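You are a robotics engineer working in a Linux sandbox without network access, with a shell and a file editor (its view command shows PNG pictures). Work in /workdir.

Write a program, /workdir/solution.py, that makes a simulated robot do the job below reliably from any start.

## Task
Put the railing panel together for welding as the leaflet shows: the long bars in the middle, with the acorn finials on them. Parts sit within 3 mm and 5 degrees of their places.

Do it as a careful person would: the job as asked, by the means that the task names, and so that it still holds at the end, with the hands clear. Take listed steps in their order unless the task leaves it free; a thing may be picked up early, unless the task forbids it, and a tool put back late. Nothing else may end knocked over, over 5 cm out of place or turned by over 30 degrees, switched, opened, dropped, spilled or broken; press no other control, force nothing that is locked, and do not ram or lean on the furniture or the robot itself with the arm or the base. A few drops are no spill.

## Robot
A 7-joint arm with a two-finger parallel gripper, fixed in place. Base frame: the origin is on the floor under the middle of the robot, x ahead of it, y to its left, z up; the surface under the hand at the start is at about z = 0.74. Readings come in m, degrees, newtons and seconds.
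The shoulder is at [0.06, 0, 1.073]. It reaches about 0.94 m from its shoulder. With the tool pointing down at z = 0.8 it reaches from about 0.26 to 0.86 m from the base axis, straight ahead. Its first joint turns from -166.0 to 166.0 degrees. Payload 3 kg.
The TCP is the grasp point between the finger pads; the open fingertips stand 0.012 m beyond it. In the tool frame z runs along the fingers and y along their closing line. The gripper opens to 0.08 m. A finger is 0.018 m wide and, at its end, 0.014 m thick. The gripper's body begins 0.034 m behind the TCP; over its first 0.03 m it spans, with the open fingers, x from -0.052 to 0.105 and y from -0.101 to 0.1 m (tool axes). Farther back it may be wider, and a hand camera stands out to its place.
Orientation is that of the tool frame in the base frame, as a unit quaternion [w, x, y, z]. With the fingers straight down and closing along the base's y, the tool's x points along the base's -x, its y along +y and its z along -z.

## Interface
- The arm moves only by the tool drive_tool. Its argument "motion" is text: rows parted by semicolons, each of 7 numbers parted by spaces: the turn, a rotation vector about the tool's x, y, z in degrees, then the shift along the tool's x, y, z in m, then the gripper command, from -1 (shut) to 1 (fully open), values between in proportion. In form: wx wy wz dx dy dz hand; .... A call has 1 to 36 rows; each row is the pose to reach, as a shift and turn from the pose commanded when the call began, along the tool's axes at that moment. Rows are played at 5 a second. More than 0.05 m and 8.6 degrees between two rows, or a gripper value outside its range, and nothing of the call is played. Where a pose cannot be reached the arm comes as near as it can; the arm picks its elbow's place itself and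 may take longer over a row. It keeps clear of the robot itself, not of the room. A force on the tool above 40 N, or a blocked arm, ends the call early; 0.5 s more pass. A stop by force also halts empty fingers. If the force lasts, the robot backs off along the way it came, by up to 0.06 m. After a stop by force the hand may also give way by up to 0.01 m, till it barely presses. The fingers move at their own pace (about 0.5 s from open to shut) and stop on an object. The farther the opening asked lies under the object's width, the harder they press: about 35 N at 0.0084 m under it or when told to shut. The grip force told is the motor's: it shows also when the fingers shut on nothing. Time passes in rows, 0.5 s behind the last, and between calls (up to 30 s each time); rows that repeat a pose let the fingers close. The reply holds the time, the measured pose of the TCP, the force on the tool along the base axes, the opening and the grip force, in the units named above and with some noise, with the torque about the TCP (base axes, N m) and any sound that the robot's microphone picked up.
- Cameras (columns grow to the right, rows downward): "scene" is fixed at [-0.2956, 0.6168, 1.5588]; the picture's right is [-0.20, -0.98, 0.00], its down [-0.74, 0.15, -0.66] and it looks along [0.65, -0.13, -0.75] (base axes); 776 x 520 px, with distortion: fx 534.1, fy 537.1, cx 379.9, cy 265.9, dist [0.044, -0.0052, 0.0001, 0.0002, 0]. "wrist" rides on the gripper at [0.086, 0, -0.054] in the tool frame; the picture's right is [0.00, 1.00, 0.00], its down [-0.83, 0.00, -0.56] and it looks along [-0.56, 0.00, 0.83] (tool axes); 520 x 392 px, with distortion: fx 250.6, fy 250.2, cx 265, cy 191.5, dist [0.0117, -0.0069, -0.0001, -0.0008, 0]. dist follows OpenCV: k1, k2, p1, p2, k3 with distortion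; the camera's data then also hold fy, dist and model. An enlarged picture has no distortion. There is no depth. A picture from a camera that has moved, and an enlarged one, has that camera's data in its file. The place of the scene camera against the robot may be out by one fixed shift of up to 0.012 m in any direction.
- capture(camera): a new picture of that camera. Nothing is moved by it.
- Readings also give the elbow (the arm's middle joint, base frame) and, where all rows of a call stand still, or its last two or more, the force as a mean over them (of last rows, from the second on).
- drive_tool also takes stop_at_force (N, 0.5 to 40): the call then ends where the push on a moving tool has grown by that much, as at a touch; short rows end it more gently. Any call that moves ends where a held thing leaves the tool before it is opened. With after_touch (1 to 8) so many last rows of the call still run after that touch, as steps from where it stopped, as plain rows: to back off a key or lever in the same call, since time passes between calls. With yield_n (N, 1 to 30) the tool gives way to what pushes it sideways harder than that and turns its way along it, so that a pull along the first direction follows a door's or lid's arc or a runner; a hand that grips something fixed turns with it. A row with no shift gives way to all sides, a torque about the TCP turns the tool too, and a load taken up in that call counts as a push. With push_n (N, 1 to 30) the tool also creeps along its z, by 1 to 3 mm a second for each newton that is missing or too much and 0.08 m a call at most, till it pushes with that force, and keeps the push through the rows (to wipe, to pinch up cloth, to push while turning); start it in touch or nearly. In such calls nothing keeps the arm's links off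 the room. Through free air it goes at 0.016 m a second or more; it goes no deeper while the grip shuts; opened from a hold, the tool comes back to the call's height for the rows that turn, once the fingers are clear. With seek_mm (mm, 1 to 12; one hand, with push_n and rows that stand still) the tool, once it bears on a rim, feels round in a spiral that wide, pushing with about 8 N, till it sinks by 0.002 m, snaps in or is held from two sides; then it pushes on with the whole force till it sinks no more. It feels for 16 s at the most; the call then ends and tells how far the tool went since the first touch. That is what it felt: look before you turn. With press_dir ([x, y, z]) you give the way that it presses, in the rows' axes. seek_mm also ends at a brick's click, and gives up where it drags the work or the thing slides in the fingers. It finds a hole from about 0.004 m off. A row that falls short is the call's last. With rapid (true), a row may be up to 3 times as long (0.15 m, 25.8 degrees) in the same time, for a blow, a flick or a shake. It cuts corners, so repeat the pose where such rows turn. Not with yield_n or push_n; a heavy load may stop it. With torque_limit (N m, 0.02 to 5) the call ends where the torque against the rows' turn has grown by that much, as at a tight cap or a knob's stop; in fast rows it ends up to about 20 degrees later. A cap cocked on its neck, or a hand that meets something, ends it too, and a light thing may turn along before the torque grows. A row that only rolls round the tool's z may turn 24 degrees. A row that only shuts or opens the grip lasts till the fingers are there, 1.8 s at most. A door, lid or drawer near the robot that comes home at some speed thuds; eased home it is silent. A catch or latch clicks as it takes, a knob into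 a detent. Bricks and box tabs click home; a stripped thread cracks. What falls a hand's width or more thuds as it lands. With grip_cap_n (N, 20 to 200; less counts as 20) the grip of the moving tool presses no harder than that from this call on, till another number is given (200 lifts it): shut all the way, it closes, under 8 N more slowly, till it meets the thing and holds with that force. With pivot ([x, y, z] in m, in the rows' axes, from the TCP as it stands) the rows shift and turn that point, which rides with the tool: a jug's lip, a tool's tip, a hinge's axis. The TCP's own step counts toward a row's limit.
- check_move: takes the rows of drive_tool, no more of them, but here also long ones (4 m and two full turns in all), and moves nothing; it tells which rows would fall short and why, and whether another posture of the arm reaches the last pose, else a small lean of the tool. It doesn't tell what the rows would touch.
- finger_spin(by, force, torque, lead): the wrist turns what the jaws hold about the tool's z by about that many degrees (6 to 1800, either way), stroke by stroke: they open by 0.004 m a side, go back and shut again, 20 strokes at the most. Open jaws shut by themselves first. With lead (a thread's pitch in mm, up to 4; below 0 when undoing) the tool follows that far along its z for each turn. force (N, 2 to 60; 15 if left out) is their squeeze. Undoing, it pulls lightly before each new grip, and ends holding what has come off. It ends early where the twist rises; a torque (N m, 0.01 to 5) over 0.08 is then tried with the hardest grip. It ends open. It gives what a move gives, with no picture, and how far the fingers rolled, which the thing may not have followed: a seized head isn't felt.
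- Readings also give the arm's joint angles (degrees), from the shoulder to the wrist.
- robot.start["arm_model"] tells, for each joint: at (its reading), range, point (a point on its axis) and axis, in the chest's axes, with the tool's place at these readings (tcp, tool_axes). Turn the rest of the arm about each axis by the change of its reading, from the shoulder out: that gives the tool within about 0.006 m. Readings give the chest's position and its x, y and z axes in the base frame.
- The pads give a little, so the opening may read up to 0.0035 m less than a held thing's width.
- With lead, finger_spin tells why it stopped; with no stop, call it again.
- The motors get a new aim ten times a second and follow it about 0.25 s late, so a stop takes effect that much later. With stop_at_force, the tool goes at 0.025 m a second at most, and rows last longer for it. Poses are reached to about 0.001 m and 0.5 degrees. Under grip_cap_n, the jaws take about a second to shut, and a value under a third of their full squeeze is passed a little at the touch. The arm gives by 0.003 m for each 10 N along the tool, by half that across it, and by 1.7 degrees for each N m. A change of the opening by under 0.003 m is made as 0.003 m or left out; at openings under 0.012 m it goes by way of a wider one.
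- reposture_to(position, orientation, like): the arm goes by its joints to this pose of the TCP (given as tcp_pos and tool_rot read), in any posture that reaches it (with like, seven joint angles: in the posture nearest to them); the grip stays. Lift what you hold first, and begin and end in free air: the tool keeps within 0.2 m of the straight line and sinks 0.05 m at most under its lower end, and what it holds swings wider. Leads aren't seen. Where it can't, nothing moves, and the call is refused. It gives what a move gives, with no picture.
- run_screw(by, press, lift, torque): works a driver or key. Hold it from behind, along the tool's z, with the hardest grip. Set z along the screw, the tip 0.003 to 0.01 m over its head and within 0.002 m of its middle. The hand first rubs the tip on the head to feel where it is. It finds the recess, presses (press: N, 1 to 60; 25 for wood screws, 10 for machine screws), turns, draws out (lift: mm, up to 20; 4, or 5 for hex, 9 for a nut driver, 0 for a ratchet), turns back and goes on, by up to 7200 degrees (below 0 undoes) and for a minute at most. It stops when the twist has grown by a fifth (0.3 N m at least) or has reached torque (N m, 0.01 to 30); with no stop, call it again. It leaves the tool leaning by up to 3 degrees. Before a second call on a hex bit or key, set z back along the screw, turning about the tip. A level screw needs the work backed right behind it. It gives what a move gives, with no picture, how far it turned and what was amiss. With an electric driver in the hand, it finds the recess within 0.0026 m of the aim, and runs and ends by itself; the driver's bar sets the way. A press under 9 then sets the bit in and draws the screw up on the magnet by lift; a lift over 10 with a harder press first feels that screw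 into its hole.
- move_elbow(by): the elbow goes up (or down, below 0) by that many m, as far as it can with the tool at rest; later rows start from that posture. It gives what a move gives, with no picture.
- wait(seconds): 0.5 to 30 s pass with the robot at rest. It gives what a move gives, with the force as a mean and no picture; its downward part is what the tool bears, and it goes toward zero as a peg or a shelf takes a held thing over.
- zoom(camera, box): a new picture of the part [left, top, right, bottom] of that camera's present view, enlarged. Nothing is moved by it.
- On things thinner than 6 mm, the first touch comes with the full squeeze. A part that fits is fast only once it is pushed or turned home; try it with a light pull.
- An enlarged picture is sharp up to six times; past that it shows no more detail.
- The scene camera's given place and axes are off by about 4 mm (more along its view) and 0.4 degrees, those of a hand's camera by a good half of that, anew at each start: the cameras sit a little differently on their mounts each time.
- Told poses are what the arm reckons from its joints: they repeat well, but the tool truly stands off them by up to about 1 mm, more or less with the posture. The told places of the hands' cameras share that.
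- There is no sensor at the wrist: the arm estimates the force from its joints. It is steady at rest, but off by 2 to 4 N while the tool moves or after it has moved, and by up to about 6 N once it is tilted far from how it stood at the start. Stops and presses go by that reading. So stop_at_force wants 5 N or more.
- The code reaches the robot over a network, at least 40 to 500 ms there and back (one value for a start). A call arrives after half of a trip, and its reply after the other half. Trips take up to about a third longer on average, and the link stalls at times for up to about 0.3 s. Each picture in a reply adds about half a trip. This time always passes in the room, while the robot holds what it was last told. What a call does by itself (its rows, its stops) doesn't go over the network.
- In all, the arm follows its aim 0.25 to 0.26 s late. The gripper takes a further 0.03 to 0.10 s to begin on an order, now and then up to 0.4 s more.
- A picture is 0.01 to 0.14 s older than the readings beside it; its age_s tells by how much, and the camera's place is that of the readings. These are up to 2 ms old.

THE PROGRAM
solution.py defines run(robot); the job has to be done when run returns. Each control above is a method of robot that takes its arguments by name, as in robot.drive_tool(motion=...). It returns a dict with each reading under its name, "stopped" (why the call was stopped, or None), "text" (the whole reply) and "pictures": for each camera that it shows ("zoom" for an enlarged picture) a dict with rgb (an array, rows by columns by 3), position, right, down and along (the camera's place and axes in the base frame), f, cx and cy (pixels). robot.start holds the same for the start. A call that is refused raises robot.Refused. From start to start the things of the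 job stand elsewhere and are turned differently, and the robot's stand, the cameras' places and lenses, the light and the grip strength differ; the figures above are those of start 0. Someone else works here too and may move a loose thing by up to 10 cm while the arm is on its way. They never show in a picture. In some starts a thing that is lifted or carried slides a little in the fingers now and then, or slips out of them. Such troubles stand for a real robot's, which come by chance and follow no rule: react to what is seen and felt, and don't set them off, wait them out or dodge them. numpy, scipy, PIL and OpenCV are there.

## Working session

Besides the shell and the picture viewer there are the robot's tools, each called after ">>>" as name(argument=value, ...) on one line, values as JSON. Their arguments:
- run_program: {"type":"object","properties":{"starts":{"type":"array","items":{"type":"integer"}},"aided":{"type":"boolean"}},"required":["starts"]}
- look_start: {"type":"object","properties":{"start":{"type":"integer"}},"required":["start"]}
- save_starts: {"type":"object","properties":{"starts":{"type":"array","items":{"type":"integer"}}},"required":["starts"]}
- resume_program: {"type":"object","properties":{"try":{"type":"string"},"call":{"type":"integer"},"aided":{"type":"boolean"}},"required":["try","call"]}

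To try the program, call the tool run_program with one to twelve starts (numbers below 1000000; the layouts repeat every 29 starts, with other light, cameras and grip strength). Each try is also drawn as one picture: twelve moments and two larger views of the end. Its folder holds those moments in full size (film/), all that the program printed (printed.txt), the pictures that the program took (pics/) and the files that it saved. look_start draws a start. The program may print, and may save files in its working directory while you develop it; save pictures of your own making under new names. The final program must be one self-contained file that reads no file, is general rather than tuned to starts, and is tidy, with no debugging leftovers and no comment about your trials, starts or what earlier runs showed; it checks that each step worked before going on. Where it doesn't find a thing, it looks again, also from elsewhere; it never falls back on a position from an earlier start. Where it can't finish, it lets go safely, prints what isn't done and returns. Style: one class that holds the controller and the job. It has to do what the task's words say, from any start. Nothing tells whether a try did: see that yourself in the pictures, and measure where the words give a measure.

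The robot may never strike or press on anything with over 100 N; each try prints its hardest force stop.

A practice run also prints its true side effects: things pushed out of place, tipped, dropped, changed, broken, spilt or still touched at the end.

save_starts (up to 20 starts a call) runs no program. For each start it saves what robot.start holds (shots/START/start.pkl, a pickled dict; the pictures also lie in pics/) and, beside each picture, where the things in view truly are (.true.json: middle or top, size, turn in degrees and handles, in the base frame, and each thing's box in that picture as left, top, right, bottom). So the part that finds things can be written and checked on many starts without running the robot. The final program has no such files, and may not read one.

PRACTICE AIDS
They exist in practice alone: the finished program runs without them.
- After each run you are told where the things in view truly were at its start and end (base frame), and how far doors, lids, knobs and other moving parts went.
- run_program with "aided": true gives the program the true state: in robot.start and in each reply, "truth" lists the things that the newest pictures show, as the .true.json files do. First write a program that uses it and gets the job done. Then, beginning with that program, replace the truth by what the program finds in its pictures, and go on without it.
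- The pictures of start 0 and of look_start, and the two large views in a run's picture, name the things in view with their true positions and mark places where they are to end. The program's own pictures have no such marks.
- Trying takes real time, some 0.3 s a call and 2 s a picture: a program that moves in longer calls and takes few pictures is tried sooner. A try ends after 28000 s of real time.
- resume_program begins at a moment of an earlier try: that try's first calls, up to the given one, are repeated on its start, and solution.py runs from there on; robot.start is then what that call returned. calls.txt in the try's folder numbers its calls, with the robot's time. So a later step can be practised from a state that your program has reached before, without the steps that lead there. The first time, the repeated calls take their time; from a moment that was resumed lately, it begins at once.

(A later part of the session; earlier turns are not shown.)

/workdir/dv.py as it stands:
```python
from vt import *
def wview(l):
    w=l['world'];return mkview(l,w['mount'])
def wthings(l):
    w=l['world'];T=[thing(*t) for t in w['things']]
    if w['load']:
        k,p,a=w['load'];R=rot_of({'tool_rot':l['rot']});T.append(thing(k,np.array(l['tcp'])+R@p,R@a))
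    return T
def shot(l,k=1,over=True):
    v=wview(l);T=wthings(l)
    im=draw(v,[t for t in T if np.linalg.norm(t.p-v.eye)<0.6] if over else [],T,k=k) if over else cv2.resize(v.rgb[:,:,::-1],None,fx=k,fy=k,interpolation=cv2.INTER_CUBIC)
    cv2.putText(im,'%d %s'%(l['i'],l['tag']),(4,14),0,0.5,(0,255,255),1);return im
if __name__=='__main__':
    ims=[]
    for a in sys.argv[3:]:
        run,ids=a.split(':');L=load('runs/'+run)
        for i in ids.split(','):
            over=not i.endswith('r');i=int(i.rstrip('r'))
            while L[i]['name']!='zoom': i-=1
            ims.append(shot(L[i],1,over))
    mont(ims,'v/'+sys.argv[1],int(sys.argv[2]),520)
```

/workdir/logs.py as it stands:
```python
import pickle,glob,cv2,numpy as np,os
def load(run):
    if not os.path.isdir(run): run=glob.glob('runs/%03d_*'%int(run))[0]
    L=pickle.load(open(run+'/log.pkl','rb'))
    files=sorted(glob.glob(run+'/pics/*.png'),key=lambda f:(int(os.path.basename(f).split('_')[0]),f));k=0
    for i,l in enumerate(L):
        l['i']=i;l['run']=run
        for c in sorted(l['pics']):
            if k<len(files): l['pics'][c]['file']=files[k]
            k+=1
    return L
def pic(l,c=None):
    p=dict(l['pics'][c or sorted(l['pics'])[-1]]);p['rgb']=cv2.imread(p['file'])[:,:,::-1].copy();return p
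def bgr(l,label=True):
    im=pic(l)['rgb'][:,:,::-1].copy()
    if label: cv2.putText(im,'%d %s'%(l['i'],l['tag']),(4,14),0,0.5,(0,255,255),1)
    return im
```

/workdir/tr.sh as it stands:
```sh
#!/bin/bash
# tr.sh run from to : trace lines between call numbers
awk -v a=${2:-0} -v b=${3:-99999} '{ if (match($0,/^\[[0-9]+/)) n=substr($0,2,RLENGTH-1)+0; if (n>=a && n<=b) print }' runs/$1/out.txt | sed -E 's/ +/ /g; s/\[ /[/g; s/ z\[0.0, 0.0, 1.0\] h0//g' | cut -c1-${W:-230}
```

>>> run_program(starts=[60,62,64,65,69,70])

```text
start 60: the program ran to its end; ended at 1570 s after 775 calls; force stops 0; side effects: none; picture: runs/012_start60/film.png
truly, at the start (base frame, m): railing base middle [0.589, 0.244, 0.758], turned 63.0 degrees; short round bar middle [0.198, 0.488, 0.82], turned -45.0 degrees; spacer sleeve middle [0.381, 0.255, 0.752], turned 3.0 degrees; ball finial middle [0.502, 0.533, 0.763], turned -77.0 degrees; long round bar middle [0.304, 0.594, 0.834], turned -45.0 degrees; spacer sleeve middle [0.411, 0.637, 0.752], turned -20.0 degrees; acorn finial middle [0.369, 0.566, 0.764], turned -51.0 degrees; long round bar middle [0.233, 0.523, 0.834], turned -45.0 degrees; spacer sleeve middle [0.302, 0.476, 0.752], turned -166.0 degrees; acorn finial middle [0.558, 0.631, 0.764], turned 142.0 degrees; short round bar middle [0.269, 0.559, 0.82], turned -45.0 degrees; spacer sleeve middle [0.457, 0.03, 0.752], turned 69.0 degrees; ball finial middle [0.444, 0.421, 0.763], turned -138.0 degrees; drilled rail middle [0.658, 0.118, 0.747], turned 44.0 degrees; drilled rail middle [0.665, 0.035, 0.747], turned 48.0 degrees; tube ring middle [0.811, -0.14, 0.764], turned 137.0 degrees
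truly, at the end (base frame, m): railing base middle [0.589, 0.246, 0.758], turned 62.0 degrees; short round bar middle [0.635, 0.333, 0.824], turned -158.0 degrees; spacer sleeve middle [0.543, 0.158, 0.788], turned -63.0 degrees; ball finial middle [0.636, 0.333, 0.909], turned 27.0 degrees; long round bar middle [0.604, 0.275, 0.838], turned -42.0 degrees; spacer sleeve middle [0.635, 0.333, 0.788], turned -51.0 degrees; acorn finial middle [0.573, 0.217, 0.938], turned -63.0 degrees; long round bar middle [0.573, 0.216, 0.838], turned -59.0 degrees; spacer sleeve middle [0.604, 0.274, 0.788], turned -147.0 degrees; acorn finial middle [0.605, 0.275, 0.938], turned -21.0 degrees; short round bar middle [0.543, 0.158, 0.824], turned -120.0 degrees; spacer sleeve middle [0.574, 0.216, 0.788], turned 86.0 degrees; ball finial middle [0.543, 0.158, 0.909], turned 151.0 degrees; drilled rail middle [0.589, 0.246, 0.872], turned 62.0 degrees; drilled rail middle [0.589, 0.245, 0.808], turned 62.0 degrees; tube ring middle [0.588, 0.245, 0.84], turned 62.0 degrees
Setback: the short bar slipped out of the fingers.
Setback: the sleeve slipped out of the fingers.
Setback: the ring slipped out of the fingers.
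Setback: the ring slipped out of the fingers.
Setback: the rail slipped out of the fingers.
Setback: the ball finial slipped out of the fingers.

start 62: the program ran to its end; ended at 1867 s after 869 calls; force stops 0; side effects: rail ring0 on the floor; picture: runs/012_start62/film.png
truly, at the start (base frame, m): railing base middle [0.442, 0.292, 0.758], turned 127.0 degrees; short round bar middle [0.198, 0.559, 0.82], turned -45.0 degrees; spacer sleeve middle [0.52, 0.502, 0.752], turned 177.0 degrees; ball finial middle [0.372, 0.618, 0.763], turned -109.0 degrees; long round bar middle [0.304, 0.665, 0.834], turned -45.0 degrees; spacer sleeve middle [0.109, 0.486, 0.752], turned -106.0 degrees; acorn finial middle [0.582, 0.536, 0.764], turned 34.0 degrees; long round bar middle [0.233, 0.594, 0.834], turned -45.0 degrees; spacer sleeve middle [0.2, 0.393, 0.752], turned -177.0 degrees; acorn finial middle [0.467, 0.554, 0.764], turned -51.0 degrees; short round bar middle [0.269, 0.629, 0.82], turned -45.0 degrees; spacer sleeve middle [0.199, 0.491, 0.752], turned 150.0 degrees; ball finial middle [0.198, 0.705, 0.763], turned -15.0 degrees; drilled rail middle [0.628, 0.375, 0.747], turned -79.0 degrees; drilled rail middle [0.695, 0.2, 0.747], turned 59.0 degrees; tube ring middle [0.597, -0.014, 0.764], turned -70.0 degrees
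truly, at the end (base frame, m): railing base middle [0.442, 0.292, 0.758], turned 127.0 degrees; short round bar middle [0.381, 0.371, 0.825], turned -52.0 degrees; spacer sleeve middle [0.462, 0.265, 0.788], turned -89.0 degrees; ball finial middle [0.372, 0.618, 0.763], turned -109.0 degrees; long round bar middle [0.461, 0.265, 0.839], turned -38.0 degrees; spacer sleeve middle [0.421, 0.319, 0.788], turned 54.0 degrees; acorn finial middle [0.582, 0.536, 0.764], turned 34.0 degrees; long round bar middle [0.422, 0.318, 0.838], turned -148.0 degrees; spacer sleeve middle [0.501, 0.213, 0.788], turned 130.0 degrees; acorn finial middle [0.467, 0.554, 0.764], turned -51.0 degrees; short round bar middle [0.501, 0.213, 0.825], turned -52.0 degrees; spacer sleeve middle [0.381, 0.371, 0.788], turned 7.0 degrees; ball finial middle [0.198, 0.705, 0.763], turned -15.0 degrees; drilled rail middle [0.628, 0.375, 0.747], turned -79.0 degrees; drilled rail middle [0.441, 0.291, 0.808], turned 127.0 degrees; tube ring middle [0.265, -0.026, 0.024], turned 4.0 degrees
 the sleeve slipped out of the fingers.
Setback: the rail slipped out of the fingers.
Setback: the ring slipped out of the fingers.
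Setback: the ring slipped out of the fingers.
Setback: the ring slipped out of the fingers.
Setback: the ring slipped out of the fingers.
Setback: no ring is to be seen.
Setback: no ring is to be seen.
Setback: no ring is to be seen.
Setback: no ring is to be seen.
Setback: no ring is to be seen.
Setback: no ring is to be seen.
Setback: no ring is to be seen.
Setback: no ring is to be seen.
Not done: ring, rail, ball finial, ball finial, acorn finial, acorn finial

start 64: the program ran to its end; ended at 2871 s after 1234 calls; force stops 1, the hardest at 40 N; side effects: none; picture: runs/012_start64/film.png
truly, at the start (base frame, m): railing base middle [0.513, 0.298, 0.758], turned 142.0 degrees; short round bar middle [0.163, 0.594, 0.82], turned -45.0 degrees; spacer sleeve middle [0.387, 0.492, 0.752], turned -116.0 degrees; ball finial middle [0.308, 0.773, 0.763], turned -2.0 degrees; long round bar middle [0.269, 0.7, 0.834], turned -45.0 degrees; spacer sleeve middle [0.22, 0.747, 0.752], turned 155.0 degrees; acorn finial middle [0.522, 0.496, 0.764], turned 62.0 degrees; long round bar middle [0.198, 0.629, 0.834], turned -45.0 degrees; spacer sleeve middle [0.156, 0.513, 0.752], turned 161.0 degrees; acorn finial middle [0.358, 0.567, 0.764], turned 0.0 degrees; short round bar middle [0.233, 0.665, 0.82], turned -45.0 degrees; spacer sleeve middle [0.162, 0.448, 0.752], turned -129.0 degrees; ball finial middle [0.254, 0.551, 0.763], turned -61.0 degrees; drilled rail middle [0.349, 0.258, 0.747], turned -54.0 degrees; drilled rail middle [0.718, 0.195, 0.747], turned 37.0 degrees; tube ring middle [0.877, 0.231, 0.764], turned -139.0 degrees
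truly, at the end (base frame, m): railing base middle [0.513, 0.298, 0.758], turned 142.0 degrees; short round bar middle [0.591, 0.237, 0.825], turned -129.0 degrees; ball finial middle [0.436, 0.358, 0.909], turned 7.0 degrees; long round bar middle [0.488, 0.318, 0.839], turned -38.0 degrees; spacer sleeve middle [0.435, 0.359, 0.788], turned 27.0 degrees; acorn finial middle [0.488, 0.318, 0.938], turned 69.0 degrees; long round bar middle [0.539, 0.278, 0.838], turned -49.0 degrees; spacer sleeve middle [0.487, 0.318, 0.788], turned 33.0 degrees; acorn finial middle [0.539, 0.278, 0.938], turned -9.0 degrees; short round bar middle [0.435, 0.359, 0.824], turned -42.0 degrees; spacer sleeve middle [0.539, 0.278, 0.788], turned 89.0 degrees; ball finial middle [0.592, 0.238, 0.909], turned -23.0 degrees; drilled rail middle [0.513, 0.298, 0.808], turned 142.0 degrees; drilled rail middle [0.514, 0.298, 0.872], turned 142.0 degrees; tube ring middle [0.462, 0.338, 0.84], turned -38.0 degrees; tube ring middle [0.512, 0.298, 0.84], turned -38.0 degrees
Setback: the ring slipped out of the fingers.
Setback: the rail slipped out of the fingers.
Setback: the ring does not go in.
Setback: the ring does not go in.
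Setback: the ring does not go in.
Setback: the ring does not go in.
Setback: the ring does not go in.
Setback: the ring does not go in.
Setback: the hand has no room to set the rail in.
Setback: the ball finial is not where it was.
Setback: the ball finial slipped out of the fingers.
Setback: the hand has no room to set the ball finial in.

start 65: the program ran to its end; ended at 1221 s after 631 calls; force stops 0; side effects: none; picture: runs/012_start65/film.png
truly, at the start (base frame, m): railing base middle [0.489, 0.164, 0.758], turned -136.0 degrees; short round bar middle [0.198, 0.488, 0.82], turned -45.0 degrees; spacer sleeve middle [0.334, 0.196, 0.752], turned 159.0 degrees; ball finial middle [0.44, 0.515, 0.763], turned -168.0 degrees; long round bar middle [0.304, 0.594, 0.834], turned -45.0 degrees; spacer sleeve middle [0.23, 0.61, 0.752], turned 167.0 degrees; acorn finial middle [0.652, 0.346, 0.764], turned 69.0 degrees; long round bar middle [0.233, 0.523, 0.834], turned -45.0 degrees; spacer sleeve middle [0.328, 0.447, 0.752], turned -131.0 degrees; acorn finial middle [0.53, 0.4, 0.764], turned -120.0 degrees; short round bar middle [0.269, 0.559, 0.82], turned -45.0 degrees; spacer sleeve middle [0.274, 0.406, 0.752], turned -174.0 degrees; ball finial middle [0.633, 0.436, 0.763], turned 160.0 degrees; drilled rail middle [0.612, 0.136, 0.747], turned 44.0 degrees; drilled rail middle [0.69, 0.107, 0.747], turned -126.0 degrees; tube ring middle [0.656, -0.007, 0.764], turned -60.0 degrees
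truly, at the end (base frame, m): railing base middle [0.489, 0.164, 0.758], turned -136.0 degrees; short round bar middle [0.417, 0.096, 0.824], turned -46.0 degrees; spacer sleeve middle [0.417, 0.095, 0.788], turned 53.0 degrees; ball finial middle [0.561, 0.233, 0.909], turned -168.0 degrees; long round bar middle [0.513, 0.187, 0.838], turned -47.0 degrees; spacer sleeve middle [0.513, 0.187, 0.788], turned 122.0 degrees; acorn finial middle [0.513, 0.187, 0.938], turned 7.0 degrees; long round bar middle [0.465, 0.141, 0.838], turned -61.0 degrees; spacer sleeve middle [0.464, 0.141, 0.788], turned 171.0 degrees; acorn finial middle [0.464, 0.142, 0.938], turned -139.0 degrees; short round bar middle [0.56, 0.233, 0.824], turned -44.0 degrees; spacer sleeve middle [0.56, 0.233, 0.788], turned 170.0 degrees; ball finial middle [0.418, 0.095, 0.909], turned 159.0 degrees; drilled rail middle [0.488, 0.164, 0.872], turned 44.0 degrees; drilled rail middle [0.489, 0.164, 0.808], turned -136.0 degrees; tube ring middle [0.489, 0.163, 0.84], turned -136.0 degrees
Setback: the rail slipped out of the fingers.
Setback: the sleeve slipped out of the fingers.
Setback: the sleeve is not where it was.
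Setback: the ring slipped out of the fingers.
Setback: the acorn finial slipped out of the fingers.

start 69: the program ran to its end; ended at 5167 s after 1872 calls; force stops 0; side effects: none; picture: runs/012_start69/film.png
truly, at the start (base frame, m): railing base middle [0.535, -0.057, 0.758], turned -90.0 degrees; short round bar middle [0.485, 0.305, 0.82], turned -90.0 degrees; spacer sleeve middle [0.744, 0.1, 0.752], turned -139.0 degrees; ball finial middle [0.607, 0.269, 0.763], turned -90.0 degrees; long round bar middle [0.635, 0.305, 0.834], turned -90.0 degrees; spacer sleeve middle [0.572, 0.158, 0.752], turned 94.0 degrees; acorn finial middle [0.722, -0.021, 0.764], turned -122.0 degrees; long round bar middle [0.535, 0.305, 0.834], turned -90.0 degrees; spacer sleeve middle [0.36, -0.043, 0.752], turned -15.0 degrees; acorn finial middle [0.649, 0.065, 0.764], turned -40.0 degrees; short round bar middle [0.585, 0.305, 0.82], turned -90.0 degrees; spacer sleeve middle [0.421, -0.024, 0.752], turned 164.0 degrees; ball finial middle [0.707, 0.186, 0.763], turned 160.0 degrees; drilled rail middle [0.557, -0.296, 0.747], turned -3.0 degrees; drilled rail middle [0.478, -0.4, 0.747], turned -177.0 degrees; tube ring middle [0.36, -0.487, 0.764], turned 119.0 degrees
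truly, at the end (base frame, m): railing base middle [0.535, -0.057, 0.758], turned -90.0 degrees; short round bar middle [0.536, -0.156, 0.824], turned -135.0 degrees; spacer sleeve middle [0.535, 0.042, 0.788], turned 147.0 degrees; ball finial middle [0.607, 0.269, 0.763], turned -90.0 degrees; long round bar middle [0.535, -0.024, 0.838], turned -122.0 degrees; spacer sleeve middle [0.536, -0.09, 0.788], turned 111.0 degrees; acorn finial middle [0.717, -0.175, 0.753], turned 0.0 degrees; long round bar middle [0.536, -0.09, 0.838], turned -135.0 degrees; spacer sleeve middle [0.535, -0.023, 0.788], turned 61.0 degrees; acorn finial middle [0.6, 0.369, 0.753], turned -3.0 degrees; short round bar middle [0.535, 0.042, 0.824], turned -135.0 degrees; spacer sleeve middle [0.536, -0.156, 0.788], turned 105.0 degrees; ball finial middle [0.707, 0.186, 0.763], turned 160.0 degrees; drilled rail middle [0.696, -0.068, 0.755], turned 1.0 degrees; drilled rail middle [0.535, -0.058, 0.808], turned -90.0 degrees; tube ring middle [0.536, -0.122, 0.84], turned 90.0 degrees
Setback: the rail slipped out of the fingers.
Setback: the acorn finial slipped out of the fingers.
Setback: the ring slipped out of the fingers.
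Setback: the hand cannot get at the rail.
Setback: the hand cannot get at the rail.
Setback: the hand cannot get at the rail.
Setback: the hand cannot get at the rail.
Setback: the hand cannot get at the rail.
Setback: the hand cannot get at the rail.
Setback: the hand cannot get at the rail.
Setback: the hand cannot get at the rail.
Not done: rail, ball finial, ball finial, acorn finial, acorn finial

start 70: the program ran to its end; ended at 1250 s after 643 calls; force stops 0; side effects: none; picture: runs/012_start70/film.png
truly, at the start (base frame, m): railing base middle [0.405, 0.382, 0.758], turned -54.0 degrees; short round bar middle [0.127, 0.559, 0.82], turned -45.0 degrees; spacer sleeve middle [0.243, 0.362, 0.752], turned 63.0 degrees; ball finial middle [0.292, 0.547, 0.763], turned -29.0 degrees; long round bar middle [0.233, 0.665, 0.834], turned -45.0 degrees; spacer sleeve middle [0.315, 0.756, 0.752], turned 92.0 degrees; acorn finial middle [0.379, 0.632, 0.764], turned -151.0 degrees; long round bar middle [0.163, 0.594, 0.834], turned -45.0 degrees; spacer sleeve middle [0.294, 0.274, 0.752], turned -139.0 degrees; acorn finial middle [0.453, 0.645, 0.764], turned 52.0 degrees; short round bar middle [0.198, 0.629, 0.82], turned -45.0 degrees; spacer sleeve middle [0.284, 0.331, 0.752], turned 109.0 degrees; ball finial middle [0.472, 0.532, 0.763], turned 35.0 degrees; drilled rail middle [0.761, 0.261, 0.747], turned -47.0 degrees; drilled rail middle [0.657, 0.129, 0.747], turned -130.0 degrees; tube ring middle [0.516, 0.164, 0.764], turned -108.0 degrees
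truly, at the end (base frame, m): railing base middle [0.405, 0.382, 0.758], turned -54.0 degrees; short round bar middle [0.345, 0.462, 0.824], turned 138.0 degrees; ball finial middle [0.464, 0.302, 0.909], turned -12.0 degrees; long round bar middle [0.385, 0.409, 0.838], turned -149.0 degrees; spacer sleeve middle [0.424, 0.356, 0.788], turned -98.0 degrees; acorn finial middle [0.384, 0.409, 0.938], turned -159.0 degrees; long round bar middle [0.424, 0.356, 0.838], turned -39.0 degrees; spacer sleeve middle [0.385, 0.41, 0.788], turned 94.0 degrees; acorn finial middle [0.424, 0.356, 0.938], turned 44.0 degrees; short round bar middle [0.464, 0.302, 0.825], turned -54.0 degrees; spacer sleeve middle [0.346, 0.462, 0.788], turned 7.0 degrees; ball finial middle [0.346, 0.462, 0.909], turned 56.0 degrees; drilled rail middle [0.405, 0.383, 0.872], turned -53.0 degrees; drilled rail middle [0.404, 0.382, 0.808], turned -53.0 degrees; tube ring middle [0.405, 0.384, 0.84], turned -54.0 degrees; tube ring middle [0.367, 0.436, 0.84], turned 127.0 degrees
Setback: the long bar slipped out of the fingers.
Setback: the short bar slipped out of the fingers.
Setback: the sleeve slipped out of the fingers.
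Setback: the ring slipped out of the fingers.
```

```bash
cd /workdir; grep -h "thuds\|end real" runs/012_*/out.txt; n=$(grep -n "Setback: the ring slipped" runs/012_start62/out.txt | head -1 | cut -d: -f1); sed -n "$((n-5)),$((n+62))p" runs/012_start62/out.txt | sed -E 's/ +/ /g; s/\[ /[/g; s/ z\[0.0, 0.0, 1.0\] h0//g' | grep -v "^ \|\[\] \[\]\|=====" | cut -c1-170
```

```text
[771 1570s] thuds [(420, 'line_up')]
[771 1570s] end real 2059 cpu 295
[866 1867s] thuds []
[866 1867s] end real 2229 cpu 288
[1231 2870s] thuds []
[1231 2870s] end real 4116 cpu 435
[627 1221s] thuds []
[627 1221s] end real 1581 cpu 185
[1870 5167s] thuds []
[1870 5167s] end real 6153 cpu 1618
[640 1250s] thuds []
[640 1250s] end real 1626 cpu 212
[436 914s] withdraw [-124.3, -31.1, 160.0, 87.5, 9.8, 85.4, -3.7]
[438 923s] pick ring [597.9 -13.9 763.8] z[0.94, 0.35, 0.0] h20 att [110.3 5. -0. ] grip [-13. -29.5 0. ] rel [127.2 5. -0. ] 0.003 0.003
[444 935s] feel True [0. 1.3 -1.4] [0.0, 0.2, -1.1]
[446 937s] gripped 0.0197 [0.94, 0.94, 0.94, 0.94]
[446 937s] DROP ring line_up [486.3 125.9 884.3]
Setback: the ring slipped out of the fingers.
[466 985s] study [141. 864. 754.8] [] [0.37]
[470 993s] study [186. 912. 754.8] [] [0.43]
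[475 1007s] study [540.6 76.4 763.8] ['ring [545.3 66.3 763.8] z[0.9, 0.44, 0.0] h26'] [0.78]
[479 1018s] misfit ring inf [0.09, 0.16] [1.6 -7.8 0.7] [0. 0. -1.1]
[479 1018s] survey cpu 162 missing {'ring': 1} ['leaflet', 'tray', 'rack', [141.0, 876.0], [183.0, 918.0]] base [442.4 290.8 739.7] z[0.0, 0.0, 1.0] h127
[479 1018s] pick ring [545.3 66.3 763.8] z[0.9, 0.44, 0.0] h26 att [116.2 10. -0. ] grip [-13. -29.5 0. ] rel [127.1 5. -0. ] 0.003 0.003
[485 1030s] feel True [0.3 0.1 0.1] [0.7, -0.3, -0.4]
Setback: the ring slipped out of the fingers.
[511 1094s] study [480. 51. 754.8] ['ring [498.8 41.1 749.8]'] [0.67]
[515 1103s] misfit ring inf [0.11, 0.12] [1. 7.7 0.9] [0. 0. 0.2]
[515 1103s] survey cpu 173 missing {'ring': 1} ['leaflet', 'tray', 'rack'] base [442.2 290.8 739.9] z[0.0, 0.0, 1.0] h127
[515 1103s] pick ring [498.8 41.1 749.8] att [185. 57. -0.] grip [-3. 0. 13.] rel [-84.7 -33. -0. ] 0.012 0
[521 1114s] feel True [0.5 -0.1 0.1] [0.0, -1.2, 1.3]
[523 1118s] gripped 0.0476 [0.7, 0.7, 0.86, 0.86]
[523 1118s] set down ring [587.8 48.6 763.8] z[-0.09, 1.0, 0.0] h95
[526 1125s] load [-1.2 -0.4 1.8] [-0.2 0.1 -0. ] True 0.71
[529 1131s] feel True [0.5 0.2 0.7] [0.6, -0.5, 3.1]
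[531 1133s] pick ring [587.8 48.6 763.8] z[-0.09, 1.0, 0.0] h95 att [185.3 5. -0. ] grip [-13. -29.5 0. ] rel [127.1 5. -0. ] 0.003 0.003
[536 1142s] feel True [-0.1 -0.1 0.2] [1.4, 0.2, 0.1]
Setback: the ring slipped out of the fingers.
[558 1191s] study [467.5 554.1 764.3] ['acorn finial [467.5 553.9 764.3]'] [0.78]
[562 1202s] study [603. 24. 754.8] ['ring [598. 4.3 749.8]'] [0.7]
[566 1212s] misfit ring inf [0.09, 0.14] [1.3 -7.3 0.8] [-0. 0. -0.4]
[566 1212s] survey cpu 187 missing {'ring': 1} ['leaflet', 'tray', 'rack'] base [442.3 290.9 739.8] z[0.0, 0.0, 1.0] h127
[566 1212s] pick ring [598. 4.3 749.8] att [210. 57. -0.] grip [-3. 0. 13.] rel [-84.7 -33. -0. ] 0.012 0
[572 1223s] feel True [-0.3 0.3 -0. ] [0.5, -0.6, 0.2]
[574 1226s] gripped 0.0476 [0.7, 0.67, 0.83, 0.83]
[574 1226s] set down ring [587.8 48.7 763.8] z[-0.09, 1.0, 0.0] h95
[577 1233s] load [-1.5 -0.2 1.3] [-0.1 -0.6 -0. ] True 0.69
[580 1239s] feel True [-0.4 -0.2 0.7] [-0.4, -2.1, 1.1]
[582 1242s] pick ring [587.8 48.7 763.8] z[-0.09, 1.0, 0.0] h95 att [185.3 5. -0. ] grip [-13. -29.5 0. ] rel [127.1 5. -0. ] 0.003 0.003
[587 1251s] feel True [-0.1 -0.5 -0.5] [0.1, 0.7, 0.3]
[589 1253s] gripped 0.0197 [0.55, 0.89, 0.96, 0.96]
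Setback: the ring slipped out of the fingers.
[609 1305s] study [594. 45. 754.8] ['ring [593.3 45.9 763.8] z[-0.09, 1.0, 0.0] h95'] [0.79]
[613 1314s] misfit ring inf [0.13, 0.14] [0.9 7.7 0.9] [0. 0. -0.1]
[613 1314s] survey cpu 201 missing {'ring': 1} ['leaflet', 'tray', 'rack'] base [442.3 290.4 739.9] z[0.0, 0.0, 1.0] h127
[613 1314s] pick ring [593.3 45.9 763.8] z[-0.09, 1.0, 0.0] h95 att [185.3 5. -0. ] grip [-13. -29.5 0. ] rel [127.1 5. -0. ] 0.003 0.003
[619 1324s] feel True [0.1 -0. 0.1] [-0.6, 1.6, 0.2]
[621 1326s] gripped 0.0194 [0.9, 0.9, 0.93, 0.93]
[625 1332s] load [0.2 0.5 0.2] [-0.5 0.3 0.1] True 0.98
[625 1332s] base [0.1 0.3 -0.5] 0.04 tips [0. 0. 0.] [0.66, 0.0, 0.64]
[625 1332s] release [127.3 4.7 0.5] 0.003 0.0024
[627 1340s] feel True [0.1 0.3 0.1] [-0.8, -0.5, -2.5]
[633 1350s] misfit ring 0.53 [0.6, 0.6] [1.4 0. 0.7] [-0. 0. -0.7]
Setback: no ring is to be seen.
[651 1390s] misfit ring inf [0.12, 0.12] [2.3 -8.2 0.7] [-0. -0. 1.5]
[651 1390s] survey cpu 208 missing {'ring': 1} ['leaflet', 'tray', 'rack'] base [442.6 290.7 739.8] z[0.0, 0.0, 1.0] h127
Setback: no ring is to be seen.
[673 1441s] misfit ring inf [0.12, 0.14] [-0.2 -8.4 0.8] [0. -0. -0.9]
[673 1441s] survey cpu 213 missing {'ring': 1} ['leaflet', 'tray', 'rack'] base [442.3 290.5 739.7] z[0.0, 0.0, 1.0] h127
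```

```bash
cd /workdir && n=$(grep -n "Setback: the ring slipped" runs/012_start64/out.txt | head -1 | cut -d: -f1); sed -n "$((n-5)),\$p" runs/012_start64/out.txt | sed -E 's/ +/ /g; s/\[ /[/g; s/ z\[0.0, 0.0, 1.0\] h0//g' | grep -n "Setback\|pick\|STOP\|DROP\|misfit\|set down\|push\|plan" | cut -c1-170 | head -70
```

```text
2:[327 730s] pick ring [656.9 355.4 763.9] z[0.14, 0.99, 0.0] h82 att [-8.1 0. -0. ] grip [-13. -29.5 0. ] rel [141.9 5. -0. ] 0.003 0.003
5:[336 749s] DROP ring line_up [637.9 332.8 913.3]
6:Setback: the ring slipped out of the fingers.
12:[359 811s] pick ring [631.7 325.8 763.9] z[-0.84, 0.54, 0.0] h148 att [237.6 15. -0. ] grip [-13. -29.5 0. ] rel [141.9 5. -0. ] 0.003 0.003
19:[379 864s] misfit ring 0.16 [0.66, 0.67] [-0.2 -0.2 0.4] [-0. -0. 0.2]
21:[379 864s] pick ring [877.3 231.3 763.9] z[-0.65, 0.76, 0.0] h131 att [220.7 -20. -0. ] grip [13. -29. 0.] rel [-38.1 15. 0. ] 0.003 0.003
28:[399 908s] misfit ring 0.29 [0.67, 0.68] [-0.2 -0.8 0.1] [0. -0. -0.2]
30:[399 908s] pick rail [718.4 195.3 747.4] z[0.0, 0.0, 1.0] h37 att [217.2 0. -0. ] grip [-33. 0. 10.] rel [-38. 0. -0.] 0.003 0.015
33:[407 924s] DROP rail line_up [685.1 314.7 965.7]
34:Setback: the rail slipped out of the fingers.
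41:[453 1078s] misfit rail inf [0.22, 0.23] [0.3 1.8 -0.3] [0. 0. 0.7]
42:[457 1086s] misfit ring 0.67 [0.59, 0.59] [1.9 0.3 0.4] [-0. 0. 0.]
43:[461 1092s] misfit ring inf [0.17, 0.19] [-0.3 8.6 0.4] [0. 0. 1.]
44:[465 1100s] misfit ring 0.23 [0.6, 0.59] [0.3 -0.3 0.5] [0. -0. -0.]
48:[465 1100s] pick ring [518.3 212.3 749.9] att [95. 57. -0.] grip [-3. 0. 13.] rel [-16.7 -33. -0. ] 0.006 0
51:[473 1122s] set down ring [195.4 450.1 763.9] z[-0.96, 0.29, 0.0] h163
54:[483 1148s] pick ring [195.4 450.1 763.9] z[-0.96, 0.29, 0.0] h163 att [253.3 10. -0. ] grip [-13. -29.5 0. ] rel [142. 5. -0.] 0.003 0.003
81:Setback: the ring does not go in.
82:[528 1243s] set down ring [195.2 450.1 763.9] z[-0.96, 0.29, 0.0] h163
90:[556 1335s] pick ring [192.8 444.5 763.9] z[-0.96, 0.28, 0.0] h163 att [253.5 10. -0. ] grip [-13. -29.5 0. ] rel [142. 5. -0.] 0.003 0.003
117:Setback: the ring does not go in.
118:[602 1430s] set down ring [195.3 450.1 763.9] z[-0.96, 0.29, 0.0] h163
126:[630 1515s] pick ring [196.1 453.9 763.9] z[-0.96, 0.27, 0.0] h164 att [254.1 10. -0. ] grip [-13. -29.5 0. ] rel [142. 5. -0.] 0.003 0.003
153:Setback: the ring does not go in.
154:[676 1608s] set down ring [195.3 450.1 763.9] z[-0.96, 0.29, 0.0] h163
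161:[701 1667s] pick ring [196. 454.3 763.9] z[-0.96, 0.27, 0.0] h164 att [254.4 10. -0. ] grip [-13. -29.5 0. ] rel [142. 5. -0.] 0.003 0.003
188:Setback: the ring does not go in.
189:[747 1762s] set down ring [195.1 450.2 763.9] z[-0.96, 0.29, 0.0] h163
199:[786 1871s] pick ring [195.7 453.1 763.9] z[-0.96, 0.27, 0.0] h164 att [254.4 10. -0. ] grip [-13. -29.5 0. ] rel [142. 5. -0.] 0.003 0.003
226:Setback: the ring does not go in.
227:[832 1971s] set down ring [195.3 450.1 763.9] z[-0.96, 0.29, 0.0] h163
234:[857 2033s] pick ring [195.3 450.1 763.9] z[-0.96, 0.29, 0.0] h163 att [253.3 10. -0. ] grip [-13. -29.5 0. ] rel [142. 5. -0.] 0.003 0.003
261:Setback: the ring does not go in.
262:[903 2145s] set down ring [195.2 450.1 763.9] z[-0.96, 0.29, 0.0] h163
271:[935 2233s] pick ring [193.2 443.7 763.9] z[-0.96, 0.29, 0.0] h163 att [252.9 10. -0. ] grip [-13. -29.5 0. ] rel [142. 5. -0.] 0.003 0.003
278:[955 2277s] misfit ring 0.86 [0.36, 0.59] [2.5 0.1 0.6] [0. -0. 0.]
280:[955 2277s] pick rail [660.3 342.2 786.2] z[0.21, 0.23, 0.95] h35 att [216.5 17.9 3.9] grip [0. 0. 7.2] rel [-38. 0. -0.] 0.003 0.008
303:Setback: the hand has no room to set the rail in.
304:[996 2357s] set down rail [204. 478.8 747.4] z[0.0, 0.0, 1.0] h163
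311:[1021 2416s] pick rail [204. 478.8 747.4] z[0.0, 0.0, 1.0] h163 att [-16.7 0. -0. ] grip [0. 0. 10.] rel [-38. 0. -0.] 0.003 0.005
319:[1042 2458s] misfit rail 0.37 [0.8, 0.8] [-0. -1.1 0.2] [0. 0. -0.2]
321:[1042 2458s] pick ball finial [254.3 550.5 763.4] att [30. 0. -0.] grip [-0. -0. -5.5] rel [142. 0. -0.] 0.012 0
322:Setback: the ball finial is not where it was.
328:[1070 2522s] pick ball finial [342.5 528.8 763.4] att [240. 0. -0.] grip [-0. -0. -5.5] rel [142. 0. -0.] 0.012 0
335:[1091 2565s] misfit ball finial 0.41 [0.71, 0.71] [0.1 -1.2 0.3] [-0.4 -0.1 -0. ]
337:[1091 2565s] pick ball finial [308. 773.2 763.4] att [60. 15. -0.] grip [-0. -0. -5.5] rel [262. 15. -0.] 0.012 0
340:[1100 2586s] DROP ball finial line_up [467.9 518.2 864.5]
341:Setback: the ball finial slipped out of the fingers.
346:[1119 2633s] pick ball finial [407.2 542.5 753.3] z[-0.91, -0.41, 0.06] h-156 att [6.3 26.5 0. ] grip [6.1 -0. -2. ] rel [52. -60. -0.] 0.012 0
351:Setback: the hand has no room to set the ball finial in.
352:[1137 2671s] set down ball finial [257.9 523.9 763.4] z[0.0, 0.0, 1.0] h159
353:[1137 2671s] set down ball finial [195. 450.2 753.3] z[-0.96, 0.29, 0.06] h163
360:[1161 2726s] pick ball finial [195. 450.2 753.3] z[-0.96, 0.29, 0.06] h163 att [-16.7 41.5 0. ] grip [4.9 -0. -0.6] rel [37. -45. -0.] 0.006 0
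367:[1186 2778s] misfit ball finial 0.23 [0.63, 0.63] [-0.4 -0.5 0.3] [-0.6 0.2 0. ]
369:[1186 2778s] pick acorn finial [357.7 567.5 764.4] att [0. 0. -0.] grip [-0. -0. -6.5] rel [157. 0. -0.] 0.012 0
376:[1207 2822s] misfit acorn finial 0.57 [0.84, 0.84] [0.6 -0.9 1.3] [-0.1 -0. 0. ]
378:[1207 2822s] pick acorn finial [522.3 495.8 764.4] att [0. 0. -0.] grip [-0. -0. -6.5] rel [157. 0. -0.] 0.012 0
385:[1228 2864s] misfit acorn finial 0.41 [0.76, 0.75] [-0.5 -0.4 1.1] [0.2 -0.2 0. ]
```

```bash
cd /workdir && W=200 ./tr.sh 012_start64 430 530 | grep -v "^ " | cut -c1-220 | head -44; W=170 ./tr.sh 012_start64 955 1000; python - <<'E'
from logs import *
L=load('runs/012_start64')
for l in L:
    r=l['reply']
    if r.get('stopped') and 'touch' not in r['stopped'] and 'left' not in r['stopped']: print(l['i'],l['tag'],r['stopped'][:100],r['ft_force'])
E
```

```text
[433 1016s] study [729. 321. 754.9] [] [0.44, 0.41]
[437 1032s] study [612. 273. 754.9] [] []
[441 1039s] study [519. 249. 754.9] ['ring [518.3 212.3 749.9]'] [0.6]
[445 1059s] study [57. 855. 754.9] [] []
[449 1066s] study [78. 876. 754.9] [] []
[453 1078s] misfit rail inf [0.22, 0.23] [0.3 1.8 -0.3] [0. 0. 0.7]
[457 1086s] misfit ring 0.67 [0.59, 0.59] [1.9 0.3 0.4] [-0. 0. 0.]
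[461 1092s] misfit ring inf [0.17, 0.19] [-0.3 8.6 0.4] [0. 0. 1.]
[465 1100s] misfit ring 0.23 [0.6, 0.59] [0.3 -0.3 0.5] [0. -0. -0.]
[465 1100s] survey cpu 186 missing {'rail': 1} ['leaflet', 'tray', 'rack', [705.0, 312.0], [741.0, 324.0]] base [514. 297.7 739.7] z[0.0, 0.0, 1.0] h142
[465 1100s] ===== ring -0.066
[465 1100s] pick ring [518.3 212.3 749.9] att [95. 57. -0.] grip [-3. 0. 13.] rel [-16.7 -33. -0. ] 0.006 0
[471 1119s] feel True [0.5 -0.3 0. ] [-3.1, -0.7, 1.4]
[473 1122s] gripped 0.048 [0.55, 0.54, 0.66, 0.66]
[473 1122s] set down ring [195.4 450.1 763.9] z[-0.96, 0.29, 0.0] h163
[478 1138s] load [-0.6 -0.1 1.9] [0. -0.4 0. ] True 0.73
[481 1145s] feel False [0. 0.3 0.5] [-0.1, -2.2, 3.1]
[483 1148s] pick ring [195.4 450.1 763.9] z[-0.96, 0.29, 0.0] h163 att [253.3 10. -0. ] grip [-13. -29.5 0. ] rel [142. 5. -0.] 0.003 0.003
[488 1160s] feel True [0.4 0.2 0.2] [0.0, -0.8, 0.3]
[490 1163s] gripped 0.0199 [0.88, 0.88, 0.85, 0.85]
[494 1171s] load [0.2 0. 0.2] [-0.1 0.5 0. ] True 0.95
[494 1171s] base [-0.4 -0. -0.2] 0.03 tips [0. 0. 0.] [0.54, 0.0, 0.46]
[494 1171s] release [142. 4.5 0.1] 0.003 0.0022
[496 1180s] feel False [2.2 0.4 16.1] [0.7, -0.6, 5.7]
[500 1183s] load [1. -0.8 -0.3] [1.4 0.6 -0.2] True 0.79
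[500 1183s] base [0.1 0.3 0.3] 0.03 tips [0. 0. 0.] [0.52, 0.0, 0.42]
[500 1183s] release [141.8 3.9 -1.3] 0.003 0.0021
[502 1192s] feel False [2. 1.7 21.7] [1.6, -0.3, 4.9]
[506 1195s] load [0.9 -0.6 -1.3] [1.2 0.6 -0.1] True 0.86
[506 1195s] base [-0.3 -0.2 -0.1] -0.01 tips [0. 0. 0.] [0.56, 0.0, 0.53]
[506 1195s] release [141.6 3.2 -2.5] 0.003 0.003
[508 1204s] feel False [0.5 -0.4 24.6] [-1.8, -1.2, 2.3]
[512 1207s] load [-0.4 0.3 1.2] [-0.3 0.1 0. ] True 0.81
[512 1207s] base [0.1 0.1 -0.1] 0.01 tips [0. 0. 0.] [0.54, 0.0, 0.44]
[512 1207s] release [141.6 3.1 -2.2] 0.003 0.0017
[514 1216s] feel False [0.6 -0. 22.8] [-0.3, -1.5, 1.1]
[518 1220s] load [1.3 0.4 -0.5] [0.3 0.4 -0. ] True 0.8
[518 1220s] base [0.2 -0.1 -0. ] 0.00 tips [0. 0. 0.] [0.56, 0.0, 0.43]
[518 1220s] release [141.6 2.8 -2.5] 0.003 0.002
[520 1228s] feel False [0.6 0.4 23.5] [0.0, -1.5, -0.9]
[524 1232s] load [0.2 -0.7 -0.6] [-0. 0.3 -0. ] True 0.81
[524 1232s] base [-0.3 -0.3 0. ] -0.01 tips [0. 0. 0.] [0.57, 0.0, 0.44]
[524 1232s] release [141.5 2.5 -2.4] 0.003 0.0024
[526 1240s] feel False [0.8 0.7 22.8] [-0.1, -1.1, 0.3]
[955 2277s] misfit ring 0.86 [0.36, 0.59] [2.5 0.1 0.6] [0. -0. 0.]
[955 2277s] ===== rail 0.0
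[955 2277s] pick rail [660.3 342.2 786.2] z[0.21, 0.23, 0.95] h35 att [216.5 17.9 3.9] grip [0. 0. 7.2] rel [-38. 0. -0.] 0.003 0.008
[961 2289s] feel True [-0.1 0.5 -0. ] [0.8, -2.3, 0.8]
[963 2292s] gripped 0.03 [0.86, 0.87, 0.82, 0.82]
[965 2298s] base [-0.3 0. 0.5] -0.00 tips [-0.9 -0.6 0. ] [0.76, 0.68, 0.56, 0.66, 0.0]
[967 2301s] load [-0.3 -0. 0.3] [0.2 -1. 0. ] True 0.65
[967 2301s] release [142. 1. -0.2] 0.003 0.0082
[969 2306s] feel False [0.5 0.5 57. ] [-0.6, -2.1, -0.2]
[970 2306s] load [-0.3 -0.1 0.6] [0.1 -0.1 0. ] True 0.72
[973 2312s] base [-0. 0.1 0.2] 0.00 tips [1.1 0.9 0. ] [0.84, 0.58, 0.69, 0.73, 0.47]
[975 2316s] load [-0.8 -0.2 -0.2] [0.1 0.1 0. ] True 0.66
[975 2316s] release [142.1 1. -0.4] 0.003 0.0077
[977 2322s] feel True [-0.3 0.1 0.3] [0.0, -1.8, -2.0]
[978 2322s] load [0.5 0.2 1.6] [-0. -3.8 -0. ] True 0.77
[981 2328s] base [-0.3 -0. -0. ] 0.00 tips [-0.6 -0.2 0. ] [0.77, 0.55, 0.62, 0.75, 0.65]
[983 2333s] load [0.2 0.3 -1.6] [-0.1 -1.3 0. ] True 0.76
[983 2333s] release [142.1 6.1 -0.3] 0.0015 0.0126
[985 2339s] feel True [0.2 0.1 0.4] [-0.5, -1.3, -1.8]
[986 2339s] load [-0.3 -0. 0.3] [-0.5 -7.6 0.1] True 0.66
[989 2345s] base [0.6 -0.1 -0. ] -0.02 tips [1.1 0.3 0. ] [0.81, 0.55, 0.76, 0.73, 0.66]
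[991 2349s] load [-0.3 -0.5 0.1] [-0. 0.4 -0. ] True 0.69
[991 2349s] release [142.3 13.3 0.2] 0.0015 0.0214
[993 2354s] feel False [0.9 -0.3 42.6] [-0.7, -2.3, -1.0]
[994 2354s] load [0.6 0.1 -0.6] [0.3 -0.2 -0.1] True 0.77
Setback: the hand has no room to set the rail in.
[996 2357s] set down rail [204. 478.8 747.4] z[0.0, 0.0, 1.0] h163
[1000 2368s] load [0. 0.2 0.7] [-0.1 -0.8 0. ] True 0.74
268 pick stopped in row 1: the force on the tool passed its limit at 40 N (the readings are from after the st [-1.2, -1.7, 0.9]
481 set_down stopped in row 5: the force on the tool changed by as much as was asked; the commanded pose now lies [-0.1, -2.2, 3.1]
496 insert stopped in row 25: the force on the tool changed by as much as was asked; the commanded pose now lie [0.7, -0.6, 5.7]
502 insert stopped in row 23: the force on the tool changed by as much as was asked; the commanded pose now lie [1.6, -0.3, 4.9]
508 insert stopped in row 21: the force on the tool changed by as much as was asked; the commanded pose now lie [-1.8, -1.2, 2.3]
514 insert stopped in row 23: the force on the tool changed by as much as was asked; the commanded pose now lie [-0.3, -1.5, 1.1]
520 insert stopped in row 22: the force on the tool changed by as much as was asked; the commanded pose now lie [0.0, -1.5, -0.9]
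526 insert stopped in row 22: the force on the tool changed by as much as was asked; the commanded pose now lie [-0.1, -1.1, 0.3]
570 insert stopped in row 22: the force on the tool changed by as much as was asked; the commanded pose now lie [-1.0, -1.8, 1.7]
576 insert stopped in row 22: the force on the tool changed by as much as was asked; the commanded pose now lie [-0.4, -1.7, 1.1]
582 insert stopped in row 22: the force on the tool changed by as much as was asked; the commanded pose now lie [0.0, -0.6, 2.5]
588 insert stopped in row 22: the force on the tool changed by as much as was asked; the commanded pose now lie [-0.8, -0.6, 0.0]
594 insert stopped in row 22: the force on the tool changed by as much as was asked; the commanded pose now lie [-0.6, -2.2, 0.0]
600 insert stopped in row 22: the force on the tool changed by as much as was asked; the commanded pose now lie [-0.9, -1.4, 3.1]
644 insert stopped in row 22: the force on the tool changed by as much as was asked; the commanded pose now lie [0.5, -1.0, 1.7]
650 insert stopped in row 23: the force on the tool changed by as much as was asked; the commanded pose now lie [-0.2, -1.9, 1.5]
656 insert stopped in row 22: the force on the tool changed by as much as was asked; the commanded pose now lie [-2.7, -0.3, 2.7]
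662 insert stopped in row 22: the force on the tool changed by as much as was asked; the commanded pose now lie [-1.0, -0.9, 0.6]
668 insert stopped in row 22: the force on the tool changed by as much as was asked; the commanded pose now lie [-0.4, -0.5, 2.5]
674 insert stopped in row 22: the force on the tool changed by as much as was asked; the commanded pose now lie [-0.5, -1.2, 0.9]
682 set_down stopped in row 5: the force on the tool changed by as much as was asked; the commanded pose now lies [-0.7, -1.4, 0.8]
715 insert stopped in row 22: the force on the tool changed by as much as was asked; the commanded pose now lie [0.3, -1.5, 0.8]
721 insert stopped in row 22: the force on the tool changed by as much as was asked; the commanded pose now lie [-0.2, -1.1, -0.1]
727 insert stopped in row 22: the force on the tool changed by as much as was asked; the commanded pose now lie [-0.1, -1.4, 1.1]
733 insert stopped in row 22: the force on the tool changed by as much as was asked; the commanded pose now lie [-0.8, -1.3, 2.4]
739 insert stopped in row 22: the force on the tool changed by as much as was asked; the commanded pose now lie [0.4, -1.4, 1.5]
745 insert stopped in row 22: the force on the tool changed by as much as was asked; the commanded pose now lie [-0.2, -0.4, -0.1]
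753 set_down stopped in row 5: the force on the tool changed by as much as was asked; the commanded pose now lies [0.9, -1.6, 1.6]
800 insert stopped in row 22: the force on the tool changed by as much as was asked; the commanded pose now lie [-0.1, -1.0, 0.6]
806 insert stopped in row 22: the force on the tool changed by as much as was asked; the commanded pose now lie [0.4, -0.7, -0.3]
812 insert stopped in row 21: the force on the tool changed by as much as was asked; the commanded pose now lie [-0.8, -1.0, 2.1]
818 insert stopped in row 22: the force on the tool changed by as much as was asked; the commanded pose now lie [0.1, -1.7, -0.6]
824 insert stopped in row 22: the force on the tool changed by as much as was asked; the commanded pose now lie [-0.1, -2.4, 0.2]
830 insert stopped in row 23: the force on the tool changed by as much as was asked; the commanded pose now lie [-1.0, -0.9, 0.5]
838 set_down stopped in row 5: the force on the tool changed by as much as was asked; the commanded pose now lies [1.2, -0.5, 1.8]
871 insert stopped in row 23: the force on the tool changed by as much as was asked; the commanded pose now lie [-0.4, -1.4, 0.7]
877 insert stopped in row 23: the force on the tool changed by as much as was asked; the commanded pose now lie [0.2, -1.3, 0.0]
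883 insert stopped in row 24: the force on the tool changed by as much as was asked; the commanded pose now lie [-0.3, -1.0, -0.3]
889 insert stopped in row 23: the force on the tool changed by as much as was asked; the commanded pose now lie [0.3, -1.7, -0.1]
895 insert stopped in row 24: the force on the tool changed by as much as was asked; the commanded pose now lie [-0.2, -1.9, -1.0]
901 insert stopped in row 23: the force on the tool changed by as much as was asked; the commanded pose now lie [-0.4, -1.7, 0.6]
949 insert stopped in row 25: the force on the tool changed by as much as was asked; the commanded pose now lie [-0.2, -2.2, 1.9]
969 insert stopped in row 4: the force on the tool changed by as much as was asked; the commanded pose now lies [-0.6, -2.1, -0.2]
993 insert stopped in row 5: the force on the tool changed by as much as was asked; the commanded pose now lies [-0.7, -2.3, -1.0]
1085 insert stopped in row 6: the force on the tool changed by as much as was asked; the commanded pose now lies [-0.5, -1.7, 2.1]
1201 insert stopped in row 6: the force on the tool changed by as much as was asked; the commanded pose now lies [0.5, -2.7, -0.6]
```

```bash
cd /workdir && python dv.py a.png 3 012_start64:487,492,493,960,975,990
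```

```text
(no output)
```

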